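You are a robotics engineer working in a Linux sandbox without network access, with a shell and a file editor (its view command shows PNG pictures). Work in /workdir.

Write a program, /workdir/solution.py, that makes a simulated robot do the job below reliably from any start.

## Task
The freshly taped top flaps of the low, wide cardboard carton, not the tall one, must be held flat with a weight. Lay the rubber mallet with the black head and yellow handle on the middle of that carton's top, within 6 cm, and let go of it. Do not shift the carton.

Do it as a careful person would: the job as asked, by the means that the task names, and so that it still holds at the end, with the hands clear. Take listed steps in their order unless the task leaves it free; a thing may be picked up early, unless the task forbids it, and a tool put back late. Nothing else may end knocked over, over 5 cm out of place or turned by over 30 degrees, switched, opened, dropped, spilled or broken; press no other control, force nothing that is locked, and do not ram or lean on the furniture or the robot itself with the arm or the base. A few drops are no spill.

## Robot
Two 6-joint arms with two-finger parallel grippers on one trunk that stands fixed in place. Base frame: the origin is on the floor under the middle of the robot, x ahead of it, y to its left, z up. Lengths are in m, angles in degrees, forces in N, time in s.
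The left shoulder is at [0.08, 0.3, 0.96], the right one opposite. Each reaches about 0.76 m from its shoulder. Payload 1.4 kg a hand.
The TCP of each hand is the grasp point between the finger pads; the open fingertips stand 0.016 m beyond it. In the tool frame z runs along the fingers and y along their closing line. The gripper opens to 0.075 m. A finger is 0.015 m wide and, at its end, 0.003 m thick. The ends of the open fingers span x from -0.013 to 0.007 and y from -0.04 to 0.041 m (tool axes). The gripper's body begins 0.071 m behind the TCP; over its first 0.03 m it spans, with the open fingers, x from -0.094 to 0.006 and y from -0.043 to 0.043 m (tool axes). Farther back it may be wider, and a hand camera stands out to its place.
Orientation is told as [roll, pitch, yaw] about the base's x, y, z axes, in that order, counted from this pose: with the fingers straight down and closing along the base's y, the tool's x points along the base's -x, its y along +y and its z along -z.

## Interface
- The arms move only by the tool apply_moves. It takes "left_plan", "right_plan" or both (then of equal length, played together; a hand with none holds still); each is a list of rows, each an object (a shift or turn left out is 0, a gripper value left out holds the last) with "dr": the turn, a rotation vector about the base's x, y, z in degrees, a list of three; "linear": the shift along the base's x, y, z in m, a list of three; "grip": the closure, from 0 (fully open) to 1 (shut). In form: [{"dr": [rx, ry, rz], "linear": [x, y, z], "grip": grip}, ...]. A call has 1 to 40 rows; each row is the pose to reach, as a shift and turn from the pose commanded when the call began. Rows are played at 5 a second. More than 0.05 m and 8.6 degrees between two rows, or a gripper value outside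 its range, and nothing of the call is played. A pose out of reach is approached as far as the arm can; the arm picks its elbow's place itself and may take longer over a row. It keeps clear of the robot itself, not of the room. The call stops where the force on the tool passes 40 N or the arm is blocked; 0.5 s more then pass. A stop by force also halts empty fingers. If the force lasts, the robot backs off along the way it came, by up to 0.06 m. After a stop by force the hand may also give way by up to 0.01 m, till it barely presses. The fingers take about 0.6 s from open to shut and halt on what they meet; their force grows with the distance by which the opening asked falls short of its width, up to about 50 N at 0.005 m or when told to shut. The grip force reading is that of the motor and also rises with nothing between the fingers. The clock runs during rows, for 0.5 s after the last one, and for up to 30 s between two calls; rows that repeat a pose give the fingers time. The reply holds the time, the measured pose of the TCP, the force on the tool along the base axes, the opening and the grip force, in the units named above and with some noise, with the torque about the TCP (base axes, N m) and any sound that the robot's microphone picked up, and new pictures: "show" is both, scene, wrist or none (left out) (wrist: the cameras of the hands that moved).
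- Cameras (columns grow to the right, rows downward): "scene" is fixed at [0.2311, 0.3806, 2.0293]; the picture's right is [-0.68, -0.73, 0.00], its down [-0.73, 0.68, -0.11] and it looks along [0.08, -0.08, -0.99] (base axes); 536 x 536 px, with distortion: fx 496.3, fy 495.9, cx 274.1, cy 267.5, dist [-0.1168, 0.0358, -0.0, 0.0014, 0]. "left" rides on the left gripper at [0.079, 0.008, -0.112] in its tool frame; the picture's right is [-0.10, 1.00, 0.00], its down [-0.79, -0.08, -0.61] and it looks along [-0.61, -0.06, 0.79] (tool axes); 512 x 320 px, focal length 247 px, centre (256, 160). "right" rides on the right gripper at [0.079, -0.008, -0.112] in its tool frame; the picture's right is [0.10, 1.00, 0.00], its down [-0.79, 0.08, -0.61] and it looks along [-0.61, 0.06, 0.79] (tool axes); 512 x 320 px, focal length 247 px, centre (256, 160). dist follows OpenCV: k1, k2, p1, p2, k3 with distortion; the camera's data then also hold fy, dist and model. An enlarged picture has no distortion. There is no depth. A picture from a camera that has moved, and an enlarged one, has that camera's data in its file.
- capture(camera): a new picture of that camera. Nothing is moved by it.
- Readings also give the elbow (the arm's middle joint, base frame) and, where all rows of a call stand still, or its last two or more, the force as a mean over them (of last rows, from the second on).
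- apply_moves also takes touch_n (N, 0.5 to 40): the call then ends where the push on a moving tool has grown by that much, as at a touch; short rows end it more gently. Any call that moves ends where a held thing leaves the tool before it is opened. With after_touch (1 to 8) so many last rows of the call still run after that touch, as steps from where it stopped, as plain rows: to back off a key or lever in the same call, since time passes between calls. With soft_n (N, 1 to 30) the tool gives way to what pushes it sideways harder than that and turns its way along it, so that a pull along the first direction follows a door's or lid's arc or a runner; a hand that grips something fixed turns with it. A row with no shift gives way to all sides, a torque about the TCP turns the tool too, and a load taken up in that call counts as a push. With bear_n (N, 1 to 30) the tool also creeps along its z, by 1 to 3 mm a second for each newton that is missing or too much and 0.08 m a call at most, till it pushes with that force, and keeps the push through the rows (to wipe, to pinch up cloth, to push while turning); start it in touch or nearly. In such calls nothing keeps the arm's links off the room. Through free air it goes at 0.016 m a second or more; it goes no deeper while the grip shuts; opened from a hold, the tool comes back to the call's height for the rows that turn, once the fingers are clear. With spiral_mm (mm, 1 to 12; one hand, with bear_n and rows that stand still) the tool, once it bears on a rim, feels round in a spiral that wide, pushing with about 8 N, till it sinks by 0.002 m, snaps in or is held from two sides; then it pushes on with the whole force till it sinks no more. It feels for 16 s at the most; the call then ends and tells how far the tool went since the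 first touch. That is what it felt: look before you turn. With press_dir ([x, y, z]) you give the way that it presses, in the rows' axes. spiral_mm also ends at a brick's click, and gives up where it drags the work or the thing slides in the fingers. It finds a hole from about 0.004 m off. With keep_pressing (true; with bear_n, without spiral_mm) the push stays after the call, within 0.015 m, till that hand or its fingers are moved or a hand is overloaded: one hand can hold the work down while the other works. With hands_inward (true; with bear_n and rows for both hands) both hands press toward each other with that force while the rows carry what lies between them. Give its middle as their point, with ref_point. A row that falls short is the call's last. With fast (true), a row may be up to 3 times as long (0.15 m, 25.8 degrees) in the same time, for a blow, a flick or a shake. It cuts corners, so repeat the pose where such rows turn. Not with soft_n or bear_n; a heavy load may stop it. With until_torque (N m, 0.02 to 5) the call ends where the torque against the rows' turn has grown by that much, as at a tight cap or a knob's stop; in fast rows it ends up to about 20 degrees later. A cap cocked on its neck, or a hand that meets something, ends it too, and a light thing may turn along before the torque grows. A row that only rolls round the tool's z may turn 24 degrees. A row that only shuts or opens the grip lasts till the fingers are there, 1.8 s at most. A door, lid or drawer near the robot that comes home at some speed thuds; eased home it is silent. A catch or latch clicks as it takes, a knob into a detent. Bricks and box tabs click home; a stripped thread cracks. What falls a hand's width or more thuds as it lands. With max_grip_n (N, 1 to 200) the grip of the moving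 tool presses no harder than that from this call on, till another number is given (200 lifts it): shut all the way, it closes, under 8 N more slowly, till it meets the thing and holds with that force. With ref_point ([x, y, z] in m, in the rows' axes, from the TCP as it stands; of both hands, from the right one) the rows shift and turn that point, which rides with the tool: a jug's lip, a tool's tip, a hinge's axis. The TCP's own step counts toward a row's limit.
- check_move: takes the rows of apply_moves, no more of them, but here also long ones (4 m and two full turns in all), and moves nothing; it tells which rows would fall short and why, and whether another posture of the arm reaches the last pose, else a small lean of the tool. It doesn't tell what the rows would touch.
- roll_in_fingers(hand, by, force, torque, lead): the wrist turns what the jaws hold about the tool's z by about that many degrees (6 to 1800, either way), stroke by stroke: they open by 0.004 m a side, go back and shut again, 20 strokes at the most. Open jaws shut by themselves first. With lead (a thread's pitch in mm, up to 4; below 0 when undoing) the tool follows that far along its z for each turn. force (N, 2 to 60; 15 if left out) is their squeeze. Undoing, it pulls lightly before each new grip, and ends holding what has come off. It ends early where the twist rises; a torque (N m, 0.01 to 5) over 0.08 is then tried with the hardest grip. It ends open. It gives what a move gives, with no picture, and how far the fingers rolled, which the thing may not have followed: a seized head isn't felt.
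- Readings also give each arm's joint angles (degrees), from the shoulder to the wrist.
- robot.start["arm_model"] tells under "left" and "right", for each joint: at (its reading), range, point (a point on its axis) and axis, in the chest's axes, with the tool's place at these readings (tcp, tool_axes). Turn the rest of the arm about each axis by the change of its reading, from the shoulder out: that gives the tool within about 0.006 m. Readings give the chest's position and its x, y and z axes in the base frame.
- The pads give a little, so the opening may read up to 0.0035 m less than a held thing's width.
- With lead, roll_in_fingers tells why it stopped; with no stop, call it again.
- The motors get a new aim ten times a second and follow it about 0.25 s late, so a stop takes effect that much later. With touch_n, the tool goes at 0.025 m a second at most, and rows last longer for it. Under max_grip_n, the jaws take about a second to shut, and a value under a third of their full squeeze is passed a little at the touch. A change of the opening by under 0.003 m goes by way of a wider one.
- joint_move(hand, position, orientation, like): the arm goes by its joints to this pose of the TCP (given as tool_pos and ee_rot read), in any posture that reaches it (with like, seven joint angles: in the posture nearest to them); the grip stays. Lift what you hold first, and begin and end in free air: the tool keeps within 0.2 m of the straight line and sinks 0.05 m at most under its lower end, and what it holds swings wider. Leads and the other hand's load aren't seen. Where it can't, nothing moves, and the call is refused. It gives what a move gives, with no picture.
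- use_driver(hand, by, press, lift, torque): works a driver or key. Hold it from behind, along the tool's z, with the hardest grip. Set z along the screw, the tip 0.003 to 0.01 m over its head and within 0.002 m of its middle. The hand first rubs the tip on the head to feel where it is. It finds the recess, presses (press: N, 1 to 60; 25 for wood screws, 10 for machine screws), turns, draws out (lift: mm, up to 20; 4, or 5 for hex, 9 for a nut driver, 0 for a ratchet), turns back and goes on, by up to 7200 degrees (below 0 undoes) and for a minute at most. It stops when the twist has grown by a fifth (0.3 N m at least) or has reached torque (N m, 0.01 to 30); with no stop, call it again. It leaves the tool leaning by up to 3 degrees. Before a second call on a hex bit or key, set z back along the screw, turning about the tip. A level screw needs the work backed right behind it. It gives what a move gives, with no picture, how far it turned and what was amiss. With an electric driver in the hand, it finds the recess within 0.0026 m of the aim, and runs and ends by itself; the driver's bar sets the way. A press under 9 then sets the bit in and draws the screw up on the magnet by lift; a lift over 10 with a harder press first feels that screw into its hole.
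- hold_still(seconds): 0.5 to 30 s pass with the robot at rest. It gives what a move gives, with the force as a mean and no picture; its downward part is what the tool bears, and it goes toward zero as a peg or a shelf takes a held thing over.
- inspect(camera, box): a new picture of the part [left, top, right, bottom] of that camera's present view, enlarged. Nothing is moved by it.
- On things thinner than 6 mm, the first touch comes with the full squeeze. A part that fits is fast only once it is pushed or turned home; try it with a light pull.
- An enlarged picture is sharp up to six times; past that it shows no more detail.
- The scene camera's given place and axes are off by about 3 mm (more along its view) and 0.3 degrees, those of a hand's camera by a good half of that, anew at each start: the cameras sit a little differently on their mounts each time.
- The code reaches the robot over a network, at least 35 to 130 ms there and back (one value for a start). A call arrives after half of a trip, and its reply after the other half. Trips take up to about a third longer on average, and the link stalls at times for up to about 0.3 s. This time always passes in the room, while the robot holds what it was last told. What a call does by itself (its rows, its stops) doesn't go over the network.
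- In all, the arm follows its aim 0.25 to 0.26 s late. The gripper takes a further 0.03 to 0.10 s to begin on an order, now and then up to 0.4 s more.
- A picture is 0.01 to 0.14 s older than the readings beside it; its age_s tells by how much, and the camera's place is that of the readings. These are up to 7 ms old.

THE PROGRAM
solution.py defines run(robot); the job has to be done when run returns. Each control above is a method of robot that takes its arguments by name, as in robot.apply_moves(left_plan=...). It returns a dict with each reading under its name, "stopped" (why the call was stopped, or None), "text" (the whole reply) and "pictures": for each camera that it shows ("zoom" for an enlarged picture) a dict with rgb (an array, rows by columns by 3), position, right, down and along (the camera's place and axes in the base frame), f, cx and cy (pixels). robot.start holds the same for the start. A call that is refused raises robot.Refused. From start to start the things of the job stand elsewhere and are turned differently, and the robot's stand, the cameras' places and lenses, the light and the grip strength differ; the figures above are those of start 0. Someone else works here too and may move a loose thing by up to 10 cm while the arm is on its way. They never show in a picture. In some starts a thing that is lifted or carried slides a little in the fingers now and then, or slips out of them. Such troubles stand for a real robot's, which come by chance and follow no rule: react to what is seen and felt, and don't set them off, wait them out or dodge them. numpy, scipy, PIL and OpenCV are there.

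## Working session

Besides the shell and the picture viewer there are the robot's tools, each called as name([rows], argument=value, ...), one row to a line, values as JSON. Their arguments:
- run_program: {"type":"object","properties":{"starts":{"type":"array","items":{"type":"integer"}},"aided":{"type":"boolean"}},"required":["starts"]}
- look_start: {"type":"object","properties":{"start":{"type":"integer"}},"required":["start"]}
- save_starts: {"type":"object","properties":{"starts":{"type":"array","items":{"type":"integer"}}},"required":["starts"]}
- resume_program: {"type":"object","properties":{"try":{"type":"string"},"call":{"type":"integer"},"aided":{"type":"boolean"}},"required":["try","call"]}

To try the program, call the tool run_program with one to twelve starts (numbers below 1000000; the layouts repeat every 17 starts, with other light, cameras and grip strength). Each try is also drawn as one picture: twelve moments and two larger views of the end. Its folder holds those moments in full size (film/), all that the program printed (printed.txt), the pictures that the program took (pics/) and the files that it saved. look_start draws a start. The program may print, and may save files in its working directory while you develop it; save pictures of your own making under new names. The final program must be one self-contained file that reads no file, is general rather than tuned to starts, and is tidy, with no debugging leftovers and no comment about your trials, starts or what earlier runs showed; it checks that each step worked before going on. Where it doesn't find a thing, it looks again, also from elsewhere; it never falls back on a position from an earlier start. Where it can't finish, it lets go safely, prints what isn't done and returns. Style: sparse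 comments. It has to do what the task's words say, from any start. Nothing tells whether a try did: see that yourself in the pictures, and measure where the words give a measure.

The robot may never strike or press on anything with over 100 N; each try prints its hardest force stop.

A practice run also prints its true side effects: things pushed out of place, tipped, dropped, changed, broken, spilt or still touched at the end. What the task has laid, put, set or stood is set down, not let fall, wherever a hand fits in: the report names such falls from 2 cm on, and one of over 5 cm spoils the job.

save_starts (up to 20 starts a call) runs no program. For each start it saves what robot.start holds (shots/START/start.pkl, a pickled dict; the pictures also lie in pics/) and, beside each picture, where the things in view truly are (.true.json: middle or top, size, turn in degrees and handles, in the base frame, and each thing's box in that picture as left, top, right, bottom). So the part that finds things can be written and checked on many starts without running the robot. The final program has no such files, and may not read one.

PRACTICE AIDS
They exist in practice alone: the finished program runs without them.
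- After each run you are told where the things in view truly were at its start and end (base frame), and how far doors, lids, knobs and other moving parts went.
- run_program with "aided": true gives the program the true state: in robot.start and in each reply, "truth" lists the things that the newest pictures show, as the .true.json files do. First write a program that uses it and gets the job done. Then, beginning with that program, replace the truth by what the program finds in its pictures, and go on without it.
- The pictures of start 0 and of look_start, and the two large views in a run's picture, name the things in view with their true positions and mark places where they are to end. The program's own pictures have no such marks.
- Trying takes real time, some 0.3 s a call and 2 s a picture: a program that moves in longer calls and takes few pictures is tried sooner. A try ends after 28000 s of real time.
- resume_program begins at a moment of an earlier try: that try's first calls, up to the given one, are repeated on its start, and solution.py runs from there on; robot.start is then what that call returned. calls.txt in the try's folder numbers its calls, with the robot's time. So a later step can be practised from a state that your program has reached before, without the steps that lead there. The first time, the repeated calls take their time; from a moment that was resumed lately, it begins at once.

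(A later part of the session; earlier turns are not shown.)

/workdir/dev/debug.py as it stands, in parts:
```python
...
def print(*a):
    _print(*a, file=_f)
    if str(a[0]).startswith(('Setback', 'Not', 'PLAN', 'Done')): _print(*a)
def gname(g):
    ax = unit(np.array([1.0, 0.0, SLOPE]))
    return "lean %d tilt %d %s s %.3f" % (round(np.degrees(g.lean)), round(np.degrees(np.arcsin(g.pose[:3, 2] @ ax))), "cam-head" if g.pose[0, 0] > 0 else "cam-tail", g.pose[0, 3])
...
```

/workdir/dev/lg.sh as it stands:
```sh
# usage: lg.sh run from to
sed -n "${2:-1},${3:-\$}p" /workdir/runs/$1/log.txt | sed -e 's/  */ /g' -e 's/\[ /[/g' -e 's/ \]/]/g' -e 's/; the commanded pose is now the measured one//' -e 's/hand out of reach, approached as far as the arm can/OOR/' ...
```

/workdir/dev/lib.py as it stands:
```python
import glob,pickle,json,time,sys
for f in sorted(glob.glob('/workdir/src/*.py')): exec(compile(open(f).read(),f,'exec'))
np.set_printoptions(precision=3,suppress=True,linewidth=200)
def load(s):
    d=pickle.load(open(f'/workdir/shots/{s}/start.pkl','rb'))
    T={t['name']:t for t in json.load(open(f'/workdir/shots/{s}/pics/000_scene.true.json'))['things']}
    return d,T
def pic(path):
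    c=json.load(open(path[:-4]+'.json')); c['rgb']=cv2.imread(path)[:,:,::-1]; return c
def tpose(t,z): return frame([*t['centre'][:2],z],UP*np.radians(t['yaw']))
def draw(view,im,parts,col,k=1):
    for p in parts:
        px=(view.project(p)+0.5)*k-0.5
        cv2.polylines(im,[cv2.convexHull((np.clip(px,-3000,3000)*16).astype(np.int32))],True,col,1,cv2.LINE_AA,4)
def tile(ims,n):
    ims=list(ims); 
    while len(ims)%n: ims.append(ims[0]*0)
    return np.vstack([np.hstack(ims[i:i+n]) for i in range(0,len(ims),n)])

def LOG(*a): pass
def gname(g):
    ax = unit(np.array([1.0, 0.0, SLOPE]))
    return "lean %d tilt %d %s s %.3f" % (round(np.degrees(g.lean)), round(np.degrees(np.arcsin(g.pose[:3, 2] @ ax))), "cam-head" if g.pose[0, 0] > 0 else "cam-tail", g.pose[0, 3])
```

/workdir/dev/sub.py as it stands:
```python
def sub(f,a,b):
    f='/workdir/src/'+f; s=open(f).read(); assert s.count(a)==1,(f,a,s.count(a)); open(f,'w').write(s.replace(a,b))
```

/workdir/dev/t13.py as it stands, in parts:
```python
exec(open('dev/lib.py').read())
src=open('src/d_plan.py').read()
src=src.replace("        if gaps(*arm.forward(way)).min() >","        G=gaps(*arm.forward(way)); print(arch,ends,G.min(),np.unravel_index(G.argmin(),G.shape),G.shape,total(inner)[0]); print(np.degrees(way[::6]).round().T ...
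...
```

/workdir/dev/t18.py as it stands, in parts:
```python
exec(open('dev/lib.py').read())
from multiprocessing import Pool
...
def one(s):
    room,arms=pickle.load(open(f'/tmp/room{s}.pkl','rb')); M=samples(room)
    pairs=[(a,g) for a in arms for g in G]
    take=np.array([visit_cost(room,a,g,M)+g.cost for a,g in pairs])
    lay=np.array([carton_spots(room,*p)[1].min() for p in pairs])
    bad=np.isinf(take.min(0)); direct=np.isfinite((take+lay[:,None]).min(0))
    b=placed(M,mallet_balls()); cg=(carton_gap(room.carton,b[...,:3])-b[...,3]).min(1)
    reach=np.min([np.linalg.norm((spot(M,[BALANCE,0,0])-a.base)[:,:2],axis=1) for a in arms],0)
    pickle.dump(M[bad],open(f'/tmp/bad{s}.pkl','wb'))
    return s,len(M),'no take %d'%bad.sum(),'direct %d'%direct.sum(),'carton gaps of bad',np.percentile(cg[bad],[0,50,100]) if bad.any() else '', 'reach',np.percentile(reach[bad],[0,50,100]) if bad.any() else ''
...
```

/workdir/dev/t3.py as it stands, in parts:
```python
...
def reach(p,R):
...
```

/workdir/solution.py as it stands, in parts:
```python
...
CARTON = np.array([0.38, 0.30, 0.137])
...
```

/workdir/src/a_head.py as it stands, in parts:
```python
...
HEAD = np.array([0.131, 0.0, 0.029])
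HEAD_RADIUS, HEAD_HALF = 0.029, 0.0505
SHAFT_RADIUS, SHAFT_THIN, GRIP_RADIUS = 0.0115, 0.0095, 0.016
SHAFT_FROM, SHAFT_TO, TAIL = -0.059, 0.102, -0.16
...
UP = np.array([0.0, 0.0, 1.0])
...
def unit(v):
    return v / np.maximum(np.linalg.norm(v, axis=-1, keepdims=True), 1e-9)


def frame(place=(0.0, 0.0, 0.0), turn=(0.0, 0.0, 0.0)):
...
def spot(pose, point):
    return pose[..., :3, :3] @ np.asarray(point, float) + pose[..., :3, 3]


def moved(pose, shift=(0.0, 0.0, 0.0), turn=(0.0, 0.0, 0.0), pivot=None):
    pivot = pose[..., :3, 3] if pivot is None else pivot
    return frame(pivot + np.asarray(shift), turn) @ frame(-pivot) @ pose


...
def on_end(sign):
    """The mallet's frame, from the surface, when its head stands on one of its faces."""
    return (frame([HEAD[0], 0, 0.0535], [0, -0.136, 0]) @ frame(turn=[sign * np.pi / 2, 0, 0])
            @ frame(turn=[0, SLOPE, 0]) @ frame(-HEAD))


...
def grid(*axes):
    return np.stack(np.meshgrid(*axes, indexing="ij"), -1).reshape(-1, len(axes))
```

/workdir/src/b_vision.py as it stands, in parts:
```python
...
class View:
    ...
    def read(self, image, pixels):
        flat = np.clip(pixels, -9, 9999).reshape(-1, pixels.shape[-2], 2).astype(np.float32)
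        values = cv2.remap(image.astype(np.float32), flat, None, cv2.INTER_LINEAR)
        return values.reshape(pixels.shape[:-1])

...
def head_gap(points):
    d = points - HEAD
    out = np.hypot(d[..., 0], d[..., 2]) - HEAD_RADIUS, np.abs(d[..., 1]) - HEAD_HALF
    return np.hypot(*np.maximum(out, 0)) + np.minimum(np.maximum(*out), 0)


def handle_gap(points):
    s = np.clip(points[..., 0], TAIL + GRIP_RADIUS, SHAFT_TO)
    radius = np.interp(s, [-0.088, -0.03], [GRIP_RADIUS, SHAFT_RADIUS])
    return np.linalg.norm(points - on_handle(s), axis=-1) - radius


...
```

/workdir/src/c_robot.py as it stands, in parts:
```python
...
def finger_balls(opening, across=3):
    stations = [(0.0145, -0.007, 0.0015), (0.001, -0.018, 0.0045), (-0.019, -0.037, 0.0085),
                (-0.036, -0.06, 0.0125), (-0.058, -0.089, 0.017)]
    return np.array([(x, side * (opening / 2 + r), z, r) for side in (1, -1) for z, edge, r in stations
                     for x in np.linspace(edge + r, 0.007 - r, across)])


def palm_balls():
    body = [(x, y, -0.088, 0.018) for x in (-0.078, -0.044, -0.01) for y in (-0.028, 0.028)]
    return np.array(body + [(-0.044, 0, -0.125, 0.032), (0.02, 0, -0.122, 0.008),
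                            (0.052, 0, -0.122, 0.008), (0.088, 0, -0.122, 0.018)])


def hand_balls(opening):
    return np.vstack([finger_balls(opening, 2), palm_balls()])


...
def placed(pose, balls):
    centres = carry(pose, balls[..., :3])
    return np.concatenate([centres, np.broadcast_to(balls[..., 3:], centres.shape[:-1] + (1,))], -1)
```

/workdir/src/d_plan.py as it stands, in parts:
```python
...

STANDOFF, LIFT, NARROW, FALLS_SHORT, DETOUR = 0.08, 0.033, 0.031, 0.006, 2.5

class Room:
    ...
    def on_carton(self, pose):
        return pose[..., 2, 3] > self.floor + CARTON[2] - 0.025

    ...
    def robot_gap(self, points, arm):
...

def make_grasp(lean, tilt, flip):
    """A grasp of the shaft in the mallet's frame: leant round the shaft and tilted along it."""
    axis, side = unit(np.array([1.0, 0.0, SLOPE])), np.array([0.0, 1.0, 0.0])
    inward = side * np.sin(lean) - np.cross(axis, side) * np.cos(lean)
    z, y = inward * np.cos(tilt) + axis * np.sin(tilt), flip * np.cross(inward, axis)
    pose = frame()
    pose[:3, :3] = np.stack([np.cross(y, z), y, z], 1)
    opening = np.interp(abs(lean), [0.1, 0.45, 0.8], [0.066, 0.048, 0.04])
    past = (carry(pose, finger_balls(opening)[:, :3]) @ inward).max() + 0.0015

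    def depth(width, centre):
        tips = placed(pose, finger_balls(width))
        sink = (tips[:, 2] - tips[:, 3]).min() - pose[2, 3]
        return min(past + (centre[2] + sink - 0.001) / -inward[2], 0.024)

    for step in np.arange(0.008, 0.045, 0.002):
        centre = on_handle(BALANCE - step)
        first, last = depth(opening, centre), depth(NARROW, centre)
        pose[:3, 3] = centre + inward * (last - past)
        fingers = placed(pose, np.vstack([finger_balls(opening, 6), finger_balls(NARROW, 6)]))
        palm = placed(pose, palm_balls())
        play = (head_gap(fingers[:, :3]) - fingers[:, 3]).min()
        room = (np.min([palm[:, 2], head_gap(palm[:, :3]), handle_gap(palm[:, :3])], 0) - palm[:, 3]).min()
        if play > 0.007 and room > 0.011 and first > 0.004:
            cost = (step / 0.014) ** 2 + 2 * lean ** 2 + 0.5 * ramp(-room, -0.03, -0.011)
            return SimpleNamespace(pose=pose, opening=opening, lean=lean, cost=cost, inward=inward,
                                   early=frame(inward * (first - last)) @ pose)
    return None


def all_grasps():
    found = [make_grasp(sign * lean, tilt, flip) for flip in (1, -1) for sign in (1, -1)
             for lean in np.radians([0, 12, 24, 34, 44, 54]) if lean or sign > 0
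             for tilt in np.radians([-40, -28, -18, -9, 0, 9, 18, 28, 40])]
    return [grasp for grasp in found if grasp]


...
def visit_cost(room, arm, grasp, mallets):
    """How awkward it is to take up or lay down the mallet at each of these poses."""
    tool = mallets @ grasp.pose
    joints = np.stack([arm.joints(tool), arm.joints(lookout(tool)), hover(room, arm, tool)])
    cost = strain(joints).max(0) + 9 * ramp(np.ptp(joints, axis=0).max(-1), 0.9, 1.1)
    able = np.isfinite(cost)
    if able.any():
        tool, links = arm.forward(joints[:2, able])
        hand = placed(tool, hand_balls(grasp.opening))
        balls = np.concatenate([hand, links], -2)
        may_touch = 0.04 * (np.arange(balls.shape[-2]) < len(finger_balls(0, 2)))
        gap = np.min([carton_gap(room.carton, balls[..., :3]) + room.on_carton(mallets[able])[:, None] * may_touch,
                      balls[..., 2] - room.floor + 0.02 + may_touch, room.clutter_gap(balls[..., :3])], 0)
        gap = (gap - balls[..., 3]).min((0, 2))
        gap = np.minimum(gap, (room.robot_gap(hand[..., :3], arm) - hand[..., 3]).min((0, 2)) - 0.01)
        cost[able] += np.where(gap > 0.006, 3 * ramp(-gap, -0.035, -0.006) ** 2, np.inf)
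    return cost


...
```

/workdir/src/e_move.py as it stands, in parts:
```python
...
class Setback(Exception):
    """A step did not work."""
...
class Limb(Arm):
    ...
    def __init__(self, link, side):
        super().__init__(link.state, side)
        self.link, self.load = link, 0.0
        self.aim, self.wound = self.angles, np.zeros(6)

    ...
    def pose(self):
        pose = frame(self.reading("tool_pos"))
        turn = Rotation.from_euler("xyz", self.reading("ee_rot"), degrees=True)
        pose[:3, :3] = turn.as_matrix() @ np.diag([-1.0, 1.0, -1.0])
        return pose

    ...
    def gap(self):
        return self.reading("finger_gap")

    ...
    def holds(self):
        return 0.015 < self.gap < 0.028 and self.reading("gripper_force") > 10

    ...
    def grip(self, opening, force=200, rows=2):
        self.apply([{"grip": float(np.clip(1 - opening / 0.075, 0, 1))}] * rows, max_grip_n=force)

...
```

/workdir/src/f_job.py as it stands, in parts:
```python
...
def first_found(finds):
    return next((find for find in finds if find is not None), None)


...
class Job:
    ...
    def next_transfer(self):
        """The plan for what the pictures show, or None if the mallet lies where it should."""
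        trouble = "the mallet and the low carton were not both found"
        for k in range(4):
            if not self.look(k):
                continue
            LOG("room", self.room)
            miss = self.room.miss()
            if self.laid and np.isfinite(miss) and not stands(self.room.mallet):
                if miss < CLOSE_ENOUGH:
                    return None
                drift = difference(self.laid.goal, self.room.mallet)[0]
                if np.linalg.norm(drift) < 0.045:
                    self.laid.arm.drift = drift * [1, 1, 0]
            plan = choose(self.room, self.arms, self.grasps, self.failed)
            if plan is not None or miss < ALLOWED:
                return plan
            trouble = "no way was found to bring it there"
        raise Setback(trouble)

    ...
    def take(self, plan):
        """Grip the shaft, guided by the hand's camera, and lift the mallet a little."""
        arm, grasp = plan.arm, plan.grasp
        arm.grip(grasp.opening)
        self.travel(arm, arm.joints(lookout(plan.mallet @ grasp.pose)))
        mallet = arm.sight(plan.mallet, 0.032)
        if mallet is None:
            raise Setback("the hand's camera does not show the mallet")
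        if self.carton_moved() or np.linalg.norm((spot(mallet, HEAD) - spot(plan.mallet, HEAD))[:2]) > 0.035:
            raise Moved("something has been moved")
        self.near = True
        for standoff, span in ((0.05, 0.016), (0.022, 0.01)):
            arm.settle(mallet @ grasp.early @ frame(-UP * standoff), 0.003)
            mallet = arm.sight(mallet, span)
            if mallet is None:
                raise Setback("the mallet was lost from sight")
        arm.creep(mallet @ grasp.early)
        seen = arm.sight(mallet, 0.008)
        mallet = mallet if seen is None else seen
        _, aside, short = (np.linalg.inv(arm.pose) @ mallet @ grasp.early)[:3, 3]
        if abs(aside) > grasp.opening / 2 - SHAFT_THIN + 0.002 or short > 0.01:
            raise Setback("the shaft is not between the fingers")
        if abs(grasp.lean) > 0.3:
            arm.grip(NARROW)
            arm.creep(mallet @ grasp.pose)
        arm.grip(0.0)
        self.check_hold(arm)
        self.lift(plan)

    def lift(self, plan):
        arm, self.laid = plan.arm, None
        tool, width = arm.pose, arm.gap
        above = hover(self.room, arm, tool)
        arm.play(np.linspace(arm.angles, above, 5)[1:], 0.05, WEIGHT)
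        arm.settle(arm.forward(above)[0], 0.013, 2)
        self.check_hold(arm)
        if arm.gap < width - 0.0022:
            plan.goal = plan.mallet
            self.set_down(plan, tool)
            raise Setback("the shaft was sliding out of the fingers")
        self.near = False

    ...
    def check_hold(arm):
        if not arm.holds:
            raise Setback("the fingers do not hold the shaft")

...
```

```bash
cd /workdir && cat > dev/t19.py <<'E'
exec(open('dev/lib.py').read())
import inspect
src=open('src/d_plan.py').read(); i=src.index('def make_grasp'); j=src.index('def all_grasps')
exec(src[i:j].replace('def make_grasp(lean, tilt, flip)','def mg(lean, tilt, flip, s0)').replace('np.arange(0.008, 0.045, 0.002)','np.arange(s0, s0+0.05, 0.002)'))
def fam(leans,tilts,s0s):
    f=[mg(sg*np.radians(l),np.radians(t),fl,s0) for fl in(1,-1) for sg in(1,-1) for l in leans if l or sg>0 for t in tilts for s0 in s0s]
    return [g for g in f if g]
def hg(lean,tilt,flip):
    # fingers across the head's end
    axis=np.array([1.,0,0]); side=np.array([0,1.,0])
    y=flip*(axis*np.cos(tilt)+UP*np.sin(tilt)); down=-UP*np.cos(tilt)+axis*np.sin(tilt)
    z=side*np.sin(lean)+down*np.cos(lean); pose=frame(); pose[:3,:3]=np.stack([np.cross(y,z),y,z],1)
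    for out in np.arange(0.026,0.046,0.002):
        pose[:3,3]=HEAD-np.sign(lean)*side*out
        f=placed(pose,finger_balls(.075,6)); p=placed(pose,palm_balls())
        if (handle_gap(f[:,:3])-f[:,3]).min()>.005 and (f[:,2]-f[:,3]).min()>.002 and (np.min([p[:,2],head_gap(p[:,:3])],0)-p[:,3]).min()>.011:
            return SimpleNamespace(pose=pose,opening=.075,lean=lean,cost=0,out=out,tilt=tilt)
L=[0,12,24,34,44,54]
F={'more tilt':fam(L,[-55,-48,-40,-34,-23,34,48,55],[.008]),
   'along':fam(L,[-40,-28,-14,0,14,28,40,55],[.06,.11]),
   'grip':fam(L,[-40,-28,-14,0,14,28,40,55],[.2]),
   'head':[g for g in (hg(s*np.radians(l),np.radians(t),fl) for s in(1,-1) for l in(1,15,30,42,54,66) for t in(-20,-10,0,10,20) for fl in (1,-1)) if g]}
print({k:len(v) for k,v in F.items()})
for s in (3,6,7):
    room,arms=pickle.load(open(f'/tmp/room{s}.pkl','rb')); M=pickle.load(open(f'/tmp/bad{s}.pkl','rb'))
    ok={}
    for k,G in F.items():
        c=np.array([visit_cost(room,a,g,M) for a in arms for g in G]); ok[k]=np.isfinite(c.min(0))
        best=np.argsort(-np.isfinite(c).sum(1))[:3]
        print(s,k,ok[k].sum(),'of',len(M),[(gname(G[b%len(G)]),getattr(G[b%len(G)],'out',''),getattr(G[b%len(G)],'tilt',''),int(np.isfinite(c[b]).sum())) for b in best if np.isfinite(c[b]).any()])
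    print(s,'any',np.any(list(ok.values()),0).sum())
E
time python3 dev/t19.py
```

```text
{'more tilt': 49, 'along': 196, 'grip': 37, 'head': 48}
3 more tilt 2 of 4 [('lean -54 tilt -40 cam-head s 0.049', '', '', 2), ('lean -54 tilt -40 cam-head s 0.049', '', '', 2), ('lean -44 tilt -40 cam-head s 0.049', '', '', 1)]
3 along 4 of 4 [('lean -54 tilt 28 cam-tail s 0.037', '', '', 4), ('lean -54 tilt 14 cam-tail s 0.037', '', '', 4), ('lean -54 tilt 0 cam-tail s 0.017', '', '', 4)]
3 grip 0 of 4 []
3 head 4 of 4 [('lean -1 tilt -3 cam-tail s 0.131', np.float64(0.026), np.float64(0.0), 4), ('lean -15 tilt -13 cam-head s 0.131', np.float64(0.027999999999999997), np.float64(-0.17453292519943295), 4), ('lean -42 tilt -3 cam-tail s 0.131', np.float64(0.031999999999999994), np.float64(0.0), 4)]
3 any 4
6 more tilt 12 of 75 [('lean 54 tilt -40 cam-head s 0.049', '', '', 6), ('lean 44 tilt -40 cam-head s 0.049', '', '', 4), ('lean 54 tilt -34 cam-head s 0.057', '', '', 3)]
6 along 0 of 75 []
6 grip 0 of 75 []
6 head 57 of 75 [('lean 42 tilt -10 cam-tail s 0.131', np.float64(0.031999999999999994), np.float64(-0.17453292519943295), 43), ('lean 30 tilt -12 cam-tail s 0.131', np.float64(0.031999999999999994), np.float64(-0.17453292519943295), 30), ('lean 54 tilt -8 cam-tail s 0.131', np.float64(0.03399999999999999), np.float64(-0.17453292519943295), 23)]
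6 any 57
7 more tilt 0 of 5 []
7 along 1 of 5 [('lean 44 tilt -14 cam-tail s -0.005', '', '', 1), ('lean 44 tilt -14 cam-tail s -0.013', '', '', 1), ('lean 44 tilt 0 cam-tail s -0.013', '', '', 1)]
7 grip 0 of 5 []
7 head 3 of 5 [('lean 42 tilt 5 cam-head s 0.131', np.float64(0.031999999999999994), np.float64(0.17453292519943295), 3), ('lean 54 tilt 4 cam-head s 0.131', np.float64(0.031999999999999994), np.float64(0.17453292519943295), 3), ('lean 54 tilt -2 cam-tail s 0.131', np.float64(0.03399999999999999), np.float64(0.0), 2)]
7 any 3
real	0m25.135s
user	0m25.082s
sys	0m0.107s
```

```bash
cd /workdir && grep -A1 -h "ON END\|LEANS" runs/0[12]*/log.txt | cut -c1-150; grep -l "ON END" runs/*/log.txt; cat dev/exp_lean.py
```

```text
ROOM carton [0.811 0.08  0.924] 140 mallet [ 0.553 -0.169  0.821] 102 ON END
PLAN left lean 44 tilt -18 cam-head s 0.075 cost 12.1 roll 20 [0.796 0.099 0.932] -129
--
ROOM carton [0.402 0.549 0.917] 107 mallet [0.431 0.335 0.817] 12 ON END
PLAN left lean -24 tilt 28 cam-tail s 0.069 cost 6.2 roll 0 [0.383 0.535 0.917] 36
--
ROOM carton [0.738 0.089 0.917] 86 mallet [0.543 0.127 0.862] 131 LEANS 35
PLAN left lean -54 tilt 0 cam-head s 0.087 cost 3.8 roll 0 [0.721 0.079 0.917] 68
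--
ROOM carton [0.481 0.588 0.932] 1 mallet [0.363 0.379 0.876] -119 LEANS 36
PLAN left lean -12 tilt 18 cam-head s 0.085 cost 2.0 roll 0 [0.49  0.559 0.932] 108
--
ROOM carton [0.656 0.079 0.919] 123 mallet [ 0.527 -0.096  0.864] -173 LEANS 36
PLAN left lean 44 tilt 0 cam-head s 0.087 cost 2.5 roll 0 [0.679 0.098 0.919] -140
--
ROOM carton [0.656 0.08  0.917] 123 mallet [ 0.544 -0.119  0.863] 166 LEANS 35
PLAN right lean -54 tilt 0 cam-head s 0.087 cost 3.7 roll 0 [0.653 0.06  0.917] 116
--
ROOM carton [0.594 0.002 0.928] 78 mallet [ 0.641 -0.273  0.872] -76 LEANS 35
PLAN right lean 34 tilt 0 cam-head s 0.087 cost 2.3 roll 0 [0.585 0.03  0.928] -72
--
ROOM carton [0.664 0.104 0.927] 44 mallet [ 0.47  -0.039  0.862] -84 LEANS 32
PLAN right lean 54 tilt 0 cam-head s 0.087 cost 4.9 roll 0 [0.638 0.105 0.927] -68
--
ROOM carton [0.456 0.502 0.932] 175 mallet [0.534 0.265 0.84 ] -165 LEANS 20
PLAN left lean -12 tilt 9 cam-head s 0.087 cost 1.7 roll 0 [0.467 0.474 0.932] 112
--
ROOM carton [0.804 0.082 0.925] 140 mallet [ 0.548 -0.23   0.824] 62 ON END
PLAN left lean 12 tilt -18 cam-head s 0.081 cost 13.5 roll 0 [ 0.508 -0.092  0.788] 132
runs/018_start49/log.txt
runs/019_start51/log.txt
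runs/023_start32/log.txt

_choose, _once = choose, []
def choose(room, arms, grasps, failed):
    if _once and not (len(failed) and room.mallet[2, 2] > 0.99 and len(_once) < 3 and _once[-1] is failed[-1]):
        return _choose(room, arms, grasps, failed)
    rng = np.random.default_rng(int(room.carton[0, 3] * 1e5))
    n = 60000
    places = carry(room.table.pose, np.c_[rng.uniform(-0.23, 0.23, (n, 2)), np.full(n, room.floor - room.table.pose[2, 3] + HEAD[2])])
    poses = frame(places, rng.uniform(0, 6.283, n)[:, None] * UP) @ frame(turn=np.radians(rng.uniform(26, 42, n))[:, None] * [0, 1, 0]) @ frame(-HEAD)
    gap = carton_gap(room.carton, carry(poses, on_handle(np.linspace(TAIL + 0.01, HEAD[0], 30))))
    balls = placed(poses, mallet_balls())
    ok = (abs(gap.min(1) - 0.022) < 0.004) & (gap.argmin(1) > 3) & (gap.argmin(1) < 12) & (room.clutter_gap(balls[..., :3]).min(1) > 0.07)
    ok &= carton_gap(room.carton, spot(poses, on_handle(TAIL)) - UP * 0.15) < -0.02
    poses = poses[ok]; best = (np.inf,)
    for arm in arms:
        for g in grasps:
            t = g.cost + visit_cost(room, arm, g, room.mallet[None])[0]
            if np.isfinite(t):
                c = t + visit_cost(room, arm, g, poses) + rng.uniform(0, 2, len(poses))
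                if c.min() < best[0]: best = (c.min(), arm, g, poses[c.argmin()])
    LOG("plan", best[1], best[2], best[3], best[0])
    _once.append(SimpleNamespace(arm=best[1], grasp=best[2], mallet=room.mallet, goal=best[3]))
    return _once[-1]
```

```bash
cd /workdir && sh dev/lg.sh 023_start32 | cut -c1-190 | grep -A42 "ON END"; python3 - <<'E'
exec(open('/workdir/dev/lib.py').read())
G=all_grasps(); print(len(G))
def low(m,g):
    b=placed(m@g.pose,hand_balls(g.opening)); return (b[:,2]-b[:,3]).min()
print('flat',min(low(frame(),g) for g in G))
for l in (0,12,24,34,44,54,-12,-54):
    print(l,[round(low(on_end(1),g)*1000) for g in G if round(np.degrees(g.lean))==l])
for g in G:
    rim = np.array([HEAD[0], -0.046 * np.sign(g.lean), 0])
    for roll in [r for r in np.radians([10, 20]) if 0.7 < abs(g.lean) + r < 1.13 and g.lean>0]:
        rolled = moved(frame(), turn=unit(rim - [TAIL, 0, 0]) * roll * np.sign(g.lean), pivot=rim)
        print(round(np.degrees(g.lean)),round(np.degrees(roll)),round(low(rolled,g)*1000),end=' | ')
E
```

```text
ROOM carton [0.804 0.082 0.925] 140 mallet [0.548 -0.23 0.824] 62 ON END
PLAN left lean 12 tilt -18 cam-head s 0.081 cost 13.5 roll 0 [0.508 -0.092 0.788] 132
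 82 t197 l n2 [0 0 0] [0 0 0] -> [328 346 1034] [0 -40 10] F [1 -1 0] gap 0.0607 lag [0 2 -1] q [0.4 -0.6 -0.4 0.4 -0.1 0.1] 
 83 t206 l n31 [240 -459 -135] [77 -59 -95] -> [562 -115 899] [76 4 -139] F [-3 3 2] gap 0.0607 lag [6 3 0] q [0.6 -0.8 -0.7 -0.7 -0.1 0.4] 
 84 capture left
 SIGHT ag 0.90 y 0.99 d 0.96 shift [6. 6. -5.] turn [1.5 -0.8 -2.9]
 85 capture scene
 86 t209 l n9 [18 -23 -61] [3 0 0] -> [585 -136 844] [75 6 -138] F [-6 7 4] gap 0.0607 lag [2 2 -6] q [0.2 -0.7 -0.6 0.8 -0.1 0.7] 
 87 capture left
 SIGHT ag 0.85 y 0.99 d 0.96 shift [-3. -1. 0.] turn [0.1 0.2 -0.3]
 88 t211 l n4 [17 -21 -8] [1 0 0] -> [603 -157 839] [74 7 -138] F [-6 6 2] gap 0.0607 lag [0 1 -9] q [0.1 -0.9 -0.7 1.2 0. 0.5] 
 89 t212 l n1 [-1 -1 -3] [0 1 0] -> [604 -158 839] [74 7 -138] F [1 1 0] gap 0.0607 lag [-2 1 -12] q [-0. -1. -0.3 0.6 0.1 0.1] 
 90 t212 l n1 [-4 2 -6] [0 0 0] -> [603 -158 840] [75 6 -138] F [4 -2 2] gap 0.0607 lag [-5 3 -19] q [-0.1 -0.9 0.8 0.6 -0.1 -0.] 
 91 capture left
 SIGHT ag 0.79 y 0.99 d 0.96 shift [0. -1. 0.] turn [0.3 -0.2 0.1]
 92 t214 l n3 [7 -8 -3] [1 1 0] -> [608 -166 838] [74 6 -138] F [-9 8 5] gap 0.0606 lag [-3 3 -20] q [0. -1.3 -0.3 1.6 -0.1 0.4] 
 93 t215 l n3 [7 -5 -6] [1 0 0] -> [615 -173 839] [74 6 -138] F [-7 6 6] gap 0.06 lag [-2 5 -27] q [0.2 -1.8 -0.3 1.8 0.1 0.8] 
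 94 t216 l n2 [2 1 -8] [0 1 1] -> [618 -176 838] [75 6 -138] F [-8 6 7] gap 0.06 lag [-3 9 -34] q [0.3 -1.8 0.3 2.3 0.3 0.6] 
 95 capture left
 SIGHT ag 0.62 y 0.95 d 0.95 shift [2. 0. -0.] turn [0.5 -1. -0.7]
 96 t218 l n2 [0 0 0] [0 0 0] -> [617 -175 830] [73 7 -138] F [-5 4 5] gap 0.0229 lag [-2 8 -26] q [0.3 -1.5 0.4 1. 0.1 0.1] 
 T rub [0.565, -0.235, 0.816] yaw 57.0 tilt 87 z [0.731, 0.901]
 97 t222 l n17 [9 -12 130] [-7 -9 0] -> [614 -172 856] [71 6 -138] F [-3 1 -6] gap 0.0229 lag [10 -8 78] q [-0. 3.6 -1.3 -5.3 0.5 1.1] 
 T rub [0.56, -0.231, 0.837] yaw 56.0 tilt 84 z [0.75, 0.925]
 98 t229 l n23 [-49 72 8] [-24 67 22] -> [556 -99 884] [21 -40 -86] F [11 -8 -6] gap 0.0229 lag [20 -8 58] q [0.5 2.9 -2.7 -2.6 -0.1 0.4] 
 T rub [0.559, -0.17, 0.921] yaw 98.0 tilt 37 z [0.809, 1.032]
 99 t232 l n11 [-56 46 -68] [1 32 18] -> [506 -55 854] [-8 -29 -49] F [-15 9 -5] gap 0.023 lag [12 -6 20] q [0.5 0.3 -3. -0.3 -1. -0.] 
 T rub [0.551, -0.116, 0.879] yaw 127.0 tilt 14 z [0.81, 0.948]
100 t234 l n6 [-59 26 -21] [10 14 4] -> [455 -32 841] [-12 -14 -44] F [9 -5 -3] gap 0.023 lag [4 -3 13] q [0.2 0.3 -2.2 1.1 -0.4 0.] 
 T rub [0.51, -0.091, 0.845] yaw 132.0 tilt 2 z [0.814, 0.875]
101 capture scene
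 T rub [0.509, -0.09, 0.844] yaw 132.0 tilt 2 z [0.812, 0.875]
102 t237 l n7 [-4 -3 -35] [-2 1 -1] -> [452 -34 814] [-13 -14 -44] F [9 -6 2] gap 0.023 lag [4 -4 3] q [0.3 -0.2 -0.9 -0.4 -1.6 0.4] 
 T rub [0.506, -0.093, 0.819] yaw 132.0 tilt 3 z [0.787, 0.851]
103 t238 l n4 [-6 9 -14] [4 1 1] -> [452 -34 814] [-12 -15 -44] F [8 -5 2] gap 0.023 lag [-1 5 -10] q [0.1 -1.5 -0.7 0.8 0.6 0.2] 
 T rub [0.506, -0.093, 0.819] yaw 132.0 tilt 2 z [0.788, 0.851]
104 t240 l n5 [0 0 0] [0 0 0] -> [452 -34 814] [-12 -14 -44] F [2 0 3] gap 0.0233 lag [-1 5 -10] q [0.1 -1.3 -0.4 0.6 0.7 0.1] 
 T rub [0.506, -0.093, 0.819] yaw 132.0 tilt 3 z [0.788, 0.851]
105 t241 l n1 [1 -1 2] [0 0 0] -> [452 -34 814] [-12 -14 -44] F [0 1 2] gap 0.0233 lag [-1 4 -8] q [0.1 -1.2 -0.6 0.6 0.5 0.1] 
 T rub [0.506, -0.093, 0.819] yaw 132.0 tilt 2 z [0.788, 0.851]
106 t243 l n2 [0 0 0] [0 0 0] -> [451 -34 815] [-12 -15 -44] F [-1 0 0] gap 0.0605 lag [0 4 -9] q [0.1 -1.4 -0.8 0.7 0.8 0.1] 
 T rub [0.505, -0.094, 0.819] yaw 132.0 tilt 0 z [0.79, 0.848]
107 t245 l n6 [5 0 32] [-1 0 0] -> [451 -32 831] [-13 -14 -44] F [-10 6 -2] gap 0.0605 lag [5 2 7] q [0.5 -0.7 -3. 2.1 -0. 0.9] 
95
flat -0.002829507869411184
0 [-24, -25, -26, -28, -29, -30, -31, -32, -23, -23, -23]
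12 [-39, -38, -38, -37, -36, -34, -33, -31, -31, -30]
24 [-50, -48, -46, -44, -40, -39, -37, -34, -41, -42]
34 [-63, -60, -59, -58, -57, -53, -52, -62, -62]
44 [-76, -78, -77, -75, -73, -68, -81]
54 [-90, -92, -92, -89, -86, -96]
-12 [-5, -5, -8, -11, -14, -18, -21, -26, -8, -9]
-54 [18, 19, 19, 19, 19, 18]
24 20 3 | 24 20 4 | 24 20 5 | 24 20 5 | 24 20 5 | 24 20 5 | 24 20 4 | 24 20 -8 | 34 10 1 | 34 20 6 | 34 10 2 | 34 20 6 | 34 10 2 | 34 20 7 | 34 10 2 | 34 20 7 | 34 10 2 | 34 20 6 | 34 10 2 | 34 20 -2 | 34 10 -6 | 34 20 -10 | 44 10 3 | 44 20 8 | 44 10 3 | 44 20 9 | 44 10 4 | 44 20 9 | 44 10 3 | 44 20 4 | 44 10 3 | 44 20 -2 | 44 10 -4 | 44 20 -8 | 54 10 3 | 54 10 4 | 54 10 4 | 54 10 1 | 54 10 -5 | 24 20 3 | 24 20 4 | 34 10 1 | 34 20 5 | 34 10 2 | 34 20 6 | 44 10 3 | 44 20 7 | 54 10 3 | 
```

```bash
cd /workdir && rm -rf src_old3 && cp -r src src_old3 && python3 - <<'E'
exec(open('dev/sub.py').read())
sub('d_plan.py','''def make_grasp(lean, tilt, flip):''','''def shaft_grasp(lean, tilt, flip):''')
sub('d_plan.py','''            return SimpleNamespace(pose=pose, opening=opening, lean=lean, cost=cost, inward=inward,
                                   early=frame(inward * (first - last)) @ pose)
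    return None


def all_grasps():
    found = [make_grasp(sign * lean, tilt, flip) for flip in (1, -1) for sign in (1, -1)
             for lean in np.radians([0, 12, 24, 34, 44, 54]) if lean or sign > 0
             for tilt in np.radians([-40, -28, -18, -9, 0, 9, 18, 28, 40])]
    return [grasp for grasp in found if grasp]
''','''            early = frame(inward * (first - last)) @ pose if abs(lean) > 0.3 else None
            return SimpleNamespace(pose=pose, early=early, inward=inward, lean=lean, opening=opening,
                                   width=SHAFT_RADIUS + SHAFT_THIN, cost=cost)
    return None


def head_grasp(lean, tilt, flip):
    """A grasp across one end of the head, for when the shaft is out of reach."""
    axis, side = np.array([np.cos(tilt), 0.0, np.sin(tilt)]), np.array([0.0, 1.0, 0.0])
    inward = side * np.sin(lean) - np.cross(axis, side) * np.cos(lean)
    pose = frame()
    pose[:3, :3] = np.stack([flip * np.cross(axis, inward), flip * axis, inward], 1)
    for step in np.arange(0.026, 0.043, 0.002):
        pose[:3, 3] = HEAD - np.sign(lean) * step * side
        fingers, palm = placed(pose, finger_balls(WIDE, 6)), placed(pose, palm_balls())
        play = (np.minimum(handle_gap(fingers[:, :3]), fingers[:, 2] + 0.005) - fingers[:, 3]).min()
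        room = (np.minimum(palm[:, 2], head_gap(palm[:, :3])) - palm[:, 3]).min()
        if play > 0.007 and room > 0.011:
            return SimpleNamespace(pose=pose, early=None, inward=inward, lean=lean, opening=WIDE,
                                   width=2 * HEAD_RADIUS - 0.003, cost=8 + (step / 0.014) ** 2 + 2 * tilt ** 2)
    return None


def all_grasps():
    found = []
    for make, leans, tilts in ((shaft_grasp, [0, 12, 24, 34, 44, 54], [-40, -28, -18, -9, 0, 9, 18, 28, 40]),
                               (head_grasp, [6, 24, 36, 46, 56], [-24, -12, 0, 12])):
        leans = np.radians(np.union1d(leans, np.negative(leans)))
        found += [make(*values) for values in grid(leans, np.radians(tilts), [1, -1])]
    return [grasp for grasp in found if grasp]
''')
sub('d_plan.py','STANDOFF, LIFT, NARROW, FALLS_SHORT, DETOUR = 0.08, 0.033, 0.031, 0.006, 2.5','STANDOFF, LIFT, NARROW, WIDE, FALLS_SHORT, DETOUR = 0.08, 0.033, 0.031, 0.075, 0.006, 2.5')
E
grep -n "early\|0.075" src/*.py; python3 - <<'E'
exec(open('/workdir/dev/lib.py').read())
G=all_grasps(); print(len(G))
for g in G:
    if g.width>.04 and g.lean>0: print(round(np.degrees(g.lean)),round(np.degrees(np.arcsin(g.inward[0]/np.cos(g.lean)))),g.pose[:3,3],g.pose[:3,0],round(g.cost,1))
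    elif g.width<.04 and g.early is None:
        pass
E
```

```text
src/d_plan.py:5:STANDOFF, LIFT, NARROW, WIDE, FALLS_SHORT, DETOUR = 0.08, 0.033, 0.031, 0.075, 0.006, 2.5
src/d_plan.py:67:            early = frame(inward * (first - last)) @ pose if abs(lean) > 0.3 else None
src/d_plan.py:68:            return SimpleNamespace(pose=pose, early=early, inward=inward, lean=lean, opening=opening,
src/d_plan.py:85:            return SimpleNamespace(pose=pose, early=None, inward=inward, lean=lean, opening=WIDE,
src/e_move.py:85:        self.apply([{"grip": float(np.clip(1 - opening / 0.075, 0, 1))}] * rows, max_grip_n=force)
src/f_job.py:77:        balls = np.concatenate([links, placed(tool, hand_balls(0.075))], 1)
src/f_job.py:156:            arm.settle(mallet @ grasp.early @ frame(-UP * standoff), 0.003)
src/f_job.py:160:        arm.creep(mallet @ grasp.early)
src/f_job.py:163:        _, aside, short = (np.linalg.inv(arm.pose) @ mallet @ grasp.early)[:3, 3]
135
6 -12 [ 0.131 -0.028  0.029] [0.022 0.995 0.102] 12.1
6 -12 [ 0.131 -0.034  0.029] [-0.022 -0.995 -0.102] 14.0
6 0 [ 0.131 -0.026  0.029] [-0.     0.995  0.105] 11.4
6 0 [ 0.131 -0.038  0.029] [ 0.    -0.995 -0.105] 15.4
6 12 [ 0.131 -0.026  0.029] [-0.022  0.995  0.102] 11.5
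24 -12 [ 0.131 -0.032  0.029] [0.085 0.914 0.398] 13.3
24 -12 [ 0.131 -0.032  0.029] [-0.085 -0.914 -0.398] 13.3
24 0 [ 0.131 -0.03   0.029] [-0.     0.914  0.407] 12.6
24 0 [ 0.131 -0.036  0.029] [ 0.    -0.914 -0.407] 14.6
24 12 [ 0.131 -0.026  0.029] [-0.085  0.914  0.398] 11.5
24 12 [ 0.131 -0.036  0.029] [ 0.085 -0.914 -0.398] 14.7
36 -12 [ 0.131 -0.034  0.029] [0.122 0.809 0.575] 14.0
36 -12 [ 0.131 -0.034  0.029] [-0.122 -0.809 -0.575] 14.0
36 0 [ 0.131 -0.034  0.029] [-0.     0.809  0.588] 13.9
36 0 [ 0.131 -0.034  0.029] [ 0.    -0.809 -0.588] 13.9
36 12 [ 0.131 -0.028  0.029] [-0.122  0.809  0.575] 12.1
36 12 [ 0.131 -0.036  0.029] [ 0.122 -0.809 -0.575] 14.7
46 -12 [ 0.131 -0.034  0.029] [-0.15  -0.695 -0.704] 14.0
46 0 [ 0.131 -0.034  0.029] [ 0.    -0.695 -0.719] 13.9
46 12 [ 0.131 -0.034  0.029] [ 0.15  -0.695 -0.704] 14.0
```

```bash
cd /workdir && python3 - <<'E'
exec(open('dev/sub.py').read())
sub('d_plan.py','''            early = frame(inward * (first - last)) @ pose if abs(lean) > 0.3 else None
            return SimpleNamespace(pose=pose, early=early, inward=inward, lean=lean, opening=opening,
                                   width=SHAFT_RADIUS + SHAFT_THIN, cost=cost)
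''','''            return SimpleNamespace(pose=pose, early=frame(inward * (first - last)) @ pose, staged=abs(lean) > 0.3,
                                   inward=inward, lean=lean, opening=opening, width=0.0215, cost=cost)
''')
sub('d_plan.py','''    for step in np.arange(0.026, 0.043, 0.002):
        pose[:3, 3] = HEAD - np.sign(lean) * step * side
''','''    for rise, step in grid([0, 0.004, 0.008], np.arange(0.026, 0.043, 0.002)):
        pose[:3, 3] = HEAD - np.sign(lean) * step * side + rise * np.cross(axis, side)
''')
sub('d_plan.py','''            return SimpleNamespace(pose=pose, early=None, inward=inward, lean=lean, opening=WIDE,
                                   width=2 * HEAD_RADIUS - 0.003, cost=8 + (step / 0.014) ** 2 + 2 * tilt ** 2)
''','''            return SimpleNamespace(pose=pose, early=pose, staged=False, inward=inward, lean=lean, opening=WIDE,
                                   width=0.055, cost=8 + (step / 0.014) ** 2 + 200 * rise)
''')
sub('d_plan.py','(head_grasp, [6, 24, 36, 46, 56], [-24, -12, 0, 12])','(head_grasp, [6, 24, 34, 42, 50, 58], [-28, -20, -10, 0, 10, 20])')
E
cat > dev/t20.py <<'E'
exec(open('dev/lib.py').read())
G=[g for g in all_grasps() if g.width>.04]
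nm=lambda g:'lean %d tilt %d at %s cam %s'%(round(np.degrees(g.lean)),round(np.degrees(np.arcsin(g.inward[0]/np.cos(g.lean)))),g.pose[:3,3]-HEAD,'over' if g.pose[2,0]>0 else 'under')
print(len(G))
for s in (3,6,7):
    room,arms=pickle.load(open(f'/tmp/room{s}.pkl','rb')); M=pickle.load(open(f'/tmp/bad{s}.pkl','rb'))
    c=np.isfinite(np.array([visit_cost(room,a,g,M) for a in arms for g in G])); print(s,c.any(0).sum(),'of',len(M))
    left=np.ones(len(M),bool)
    while (c&left).any():
        b=(c&left).sum(1).argmax(); print('   ',nm(G[b%len(G)]),(c[b]&left).sum()); left&=~c[b]
    print('  left', (spot(M[left],HEAD)[:,:2]).round(3).tolist())
E
python3 dev/t20.py
```

```text
100
3 4 of 4
    lean -50 tilt -28 at [0.004 0.026 0.007] cam under 4
  left []
6 75 of 75
    lean 34 tilt -28 at [ 0.004 -0.026  0.007] cam under 75
  left []
7 4 of 5
    lean 34 tilt 20 at [-0.001 -0.036  0.004] cam under 4
  left [[0.708, -0.24]]
```

```bash
cd /workdir && python3 - <<'E'
exec(open('dev/sub.py').read())
sub('d_plan.py','''    found = []
    for make, leans, tilts in ((shaft_grasp, [0, 12, 24, 34, 44, 54], [-40, -28, -18, -9, 0, 9, 18, 28, 40]),
                               (head_grasp, [6, 24, 34, 42, 50, 58], [-28, -20, -10, 0, 10, 20])):
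        leans = np.radians(np.union1d(leans, np.negative(leans)))
        found += [make(*values) for values in grid(leans, np.radians(tilts), [1, -1])]
    return [grasp for grasp in found if grasp]
''','''    """The grasps of the shaft, and then these together with those of the head."""
    def family(make, leans, tilts):
        leans = np.radians(np.union1d(leans, np.negative(leans)))
        return [grasp for values in grid(leans, np.radians(tilts), [1, -1]) if (grasp := make(*values))]

    shaft = family(shaft_grasp, [0, 12, 24, 34, 44, 54], [-40, -28, -18, -9, 0, 9, 18, 28, 40])
    return shaft, shaft + family(head_grasp, [6, 24, 34, 42, 50], [-28, -20, -10, 0, 10, 20])
''')
sub('d_plan.py','cost=8 + (step / 0.014) ** 2 + 200 * rise)','cost=(step / 0.014) ** 2 + 400 * rise)')
sub('d_plan.py','''        gap = np.minimum(gap, (room.robot_gap(hand[..., :3], arm) - hand[..., 3]).min((0, 2)) - 0.01)
''','''        gap = np.minimum(gap, (room.robot_gap(hand[..., :3], arm) - hand[..., 3]).min((0, 2)) - 0.01)
        lowest = (hand[..., 2] - hand[..., 3]).min((0, 2))
        gap[lowest < room.floor + CARTON[2] * room.on_carton(mallets[able]) - 0.014] = 0
''')
sub('e_move.py','1 - opening / 0.075','1 - opening / WIDE')
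sub('f_job.py','hand_balls(0.075)','hand_balls(WIDE)')
sub('e_move.py','self.link, self.load = link, 0.0','self.link, self.load, self.width = link, 0.0, WIDE')
sub('e_move.py','return 0.015 < self.gap < 0.028 and','return abs(self.gap - self.width) < 0.0065 and')
sub('f_job.py','''        if abs(aside) > grasp.opening / 2 - SHAFT_THIN + 0.002 or short > 0.01:
            raise Setback("the shaft is not between the fingers")
        if abs(grasp.lean) > 0.3:
''','''        if abs(aside) > (grasp.opening - grasp.width) / 2 + 0.003 or short > 0.01:
            raise Setback("the mallet is not between the fingers")
        if grasp.staged:
''')
sub('f_job.py','''        arm.grip(0.0)
        self.check_hold(arm)
''','''        arm.width = grasp.width
        arm.grip(0.0)
        self.check_hold(arm)
''')
sub('f_job.py','"the shaft was sliding out of the fingers"','"the mallet was sliding out of the fingers"')
sub('f_job.py','"the fingers do not hold the shaft"','"the fingers do not hold the mallet"')
sub('f_job.py','"""Grip the shaft, guided by the hand\'s camera, and lift the mallet a little."""','"""Grip the mallet, guided by the hand\'s camera, and lift it a little."""')
sub('f_job.py','plan = choose(self.room, self.arms, self.grasps, self.failed)','plan = first_found(choose(self.room, self.arms, grasps, self.failed) for grasps in self.grasps)')
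E
cat > dev/exp_head.py <<'E'

_choose, _once = choose, []
def choose(room, arms, grasps, failed):
    if len(_once) >= 1:
        return _choose(room, arms, grasps, failed)
    heads = [g for g in all_grasps()[1] if g.width > 0.04]
    _once.append(1)
    return _choose(room, arms, heads, failed) or _choose(room, arms, grasps, failed)
E
sed -i 's/^def gname(g):/def gname(g):\n    if g.width > 0.04: return "HEAD %d tilt %d at %s cam %s" % (round(np.degrees(g.lean)), round(np.degrees(np.arcsin(g.inward[0] \/ np.cos(g.lean)))), g.pose[:3, 3] - HEAD, "over" if g.pose[2, 0] > 0 else "under")/' dev/debug.py dev/lib.py
sed -i 's/^G=all_grasps()$/G=all_grasps()[0]/' dev/t15.py dev/t16.py dev/t18.py
sh dev/build.sh && cat dev/exp_head.py >> solution.py
```

```text
1320 solution.py
```

run_program(starts=[108,6,1,4,10,13], aided=true)

```text
start 108: the program ran to its end; ended at 97 s after 31 calls; force stops 0; side effects: none; picture: runs/029_start108/film.png
truly, at the start (base frame, m): rubber mallet middle [0.747, -0.318, 0.819], turned -132.0 degrees; carton middle [0.592, -0.002, 0.859], turned -102.0 degrees
truly, at the end (base frame, m): rubber mallet middle [0.605, 0.017, 0.956], turned -103.0 degrees; carton middle [0.592, -0.002, 0.859], turned -102.0 degrees
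PLAN right HEAD 24 tilt -10 at [ 0.    -0.032  0.   ] cam under cost 6.7 roll 0 [0.598 0.021 0.922] -100
Done: the mallet lies 2.5 cm from the middle of the low carton's top.

start 6: the program ran to its end; ended at 97 s after 34 calls; force stops 0; side effects: none; picture: runs/029_start6/film.png
truly, at the start (base frame, m): rubber mallet middle [0.747, -0.318, 0.819], turned -132.0 degrees; carton middle [0.592, -0.002, 0.859], turned -102.0 degrees
truly, at the end (base frame, m): rubber mallet middle [0.596, 0.028, 0.956], turned -102.0 degrees; carton middle [0.592, -0.002, 0.859], turned -102.0 degrees
PLAN right HEAD 34 tilt -10 at [ 0.    -0.034  0.   ] cam under cost 6.7 roll 0 [0.599 0.031 0.927] -100
Done: the mallet lies 3.1 cm from the middle of the low carton's top.

start 1: the program ran to its end; ended at 102 s after 33 calls; force stops 0; side effects: none; picture: runs/029_start1/film.png
truly, at the start (base frame, m): rubber mallet middle [0.435, 0.167, 0.819], turned -99.0 degrees; carton middle [0.731, 0.089, 0.859], turned -94.0 degrees; tape measure middle [0.5, -0.171, 0.823], turned 180.0 degrees
truly, at the end (base frame, m): rubber mallet middle [0.761, 0.098, 0.956], turned -172.0 degrees; carton middle [0.731, 0.089, 0.859], turned -94.0 degrees; tape measure middle [0.5, -0.171, 0.823], turned 180.0 degrees
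PLAN left HEAD 24 tilt -28 at [ 0.004 -0.026  0.007] cam under cost 7.6 roll 0 [0.768 0.093 0.917] -172
Done: the mallet lies 3.2 cm from the middle of the low carton's top.

start 4: the program ran to its end; ended at 92 s after 32 calls; force stops 0; side effects: none; picture: runs/029_start4/film.png
truly, at the start (base frame, m): rubber mallet middle [0.45, -0.069, 0.819], turned 125.0 degrees; carton middle [0.675, 0.191, 0.859], turned 52.0 degrees; tape measure middle [0.652, -0.228, 0.823], turned -135.0 degrees
truly, at the end (base frame, m): rubber mallet middle [0.704, 0.178, 0.956], turned 160.0 degrees; carton middle [0.675, 0.191, 0.859], turned 52.0 degrees; tape measure middle [0.652, -0.228, 0.823], turned -135.0 degrees
PLAN left HEAD -6 tilt -20 at [0.001 0.026 0.004] cam under cost 5.9 roll 0 [0.704 0.178 0.922] 160
Done: the mallet lies 3.2 cm from the middle of the low carton's top.

start 10: the program ran to its end; ended at 101 s after 31 calls; force stops 0; side effects: none; picture: runs/029_start10/film.png
truly, at the start (base frame, m): rubber mallet middle [0.534, 0.245, 0.819], turned -174.0 degrees; carton middle [0.452, 0.508, 0.859], turned 176.0 degrees
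truly, at the end (base frame, m): rubber mallet middle [0.486, 0.494, 0.956], turned -173.0 degrees; carton middle [0.452, 0.508, 0.859], turned 176.0 degrees
PLAN left HEAD -6 tilt -10 at [0.    0.028 0.   ] cam over cost 4.9 roll 0 [0.486 0.506 0.932] -172
Done: the mallet lies 3.8 cm from the middle of the low carton's top.

start 13: the program ran to its end; ended at 98 s after 32 calls; force stops 0; side effects: none; picture: runs/029_start13/film.png
truly, at the start (base frame, m): rubber mallet middle [0.547, -0.173, 0.819], turned 125.0 degrees; carton middle [0.683, 0.134, 0.859], turned -140.0 degrees; tape measure middle [0.718, -0.294, 0.823], turned -135.0 degrees
truly, at the end (base frame, m): rubber mallet middle [0.703, 0.12, 0.956], turned 149.0 degrees; carton middle [0.683, 0.134, 0.859], turned -140.0 degrees
PLAN left HEAD -6 tilt -20 at [0.001 0.026 0.004] cam over cost 5.9 roll 0 [0.707 0.117 0.917] 148
Done: the mallet lies 2.6 cm from the middle of the low carton's top.
```

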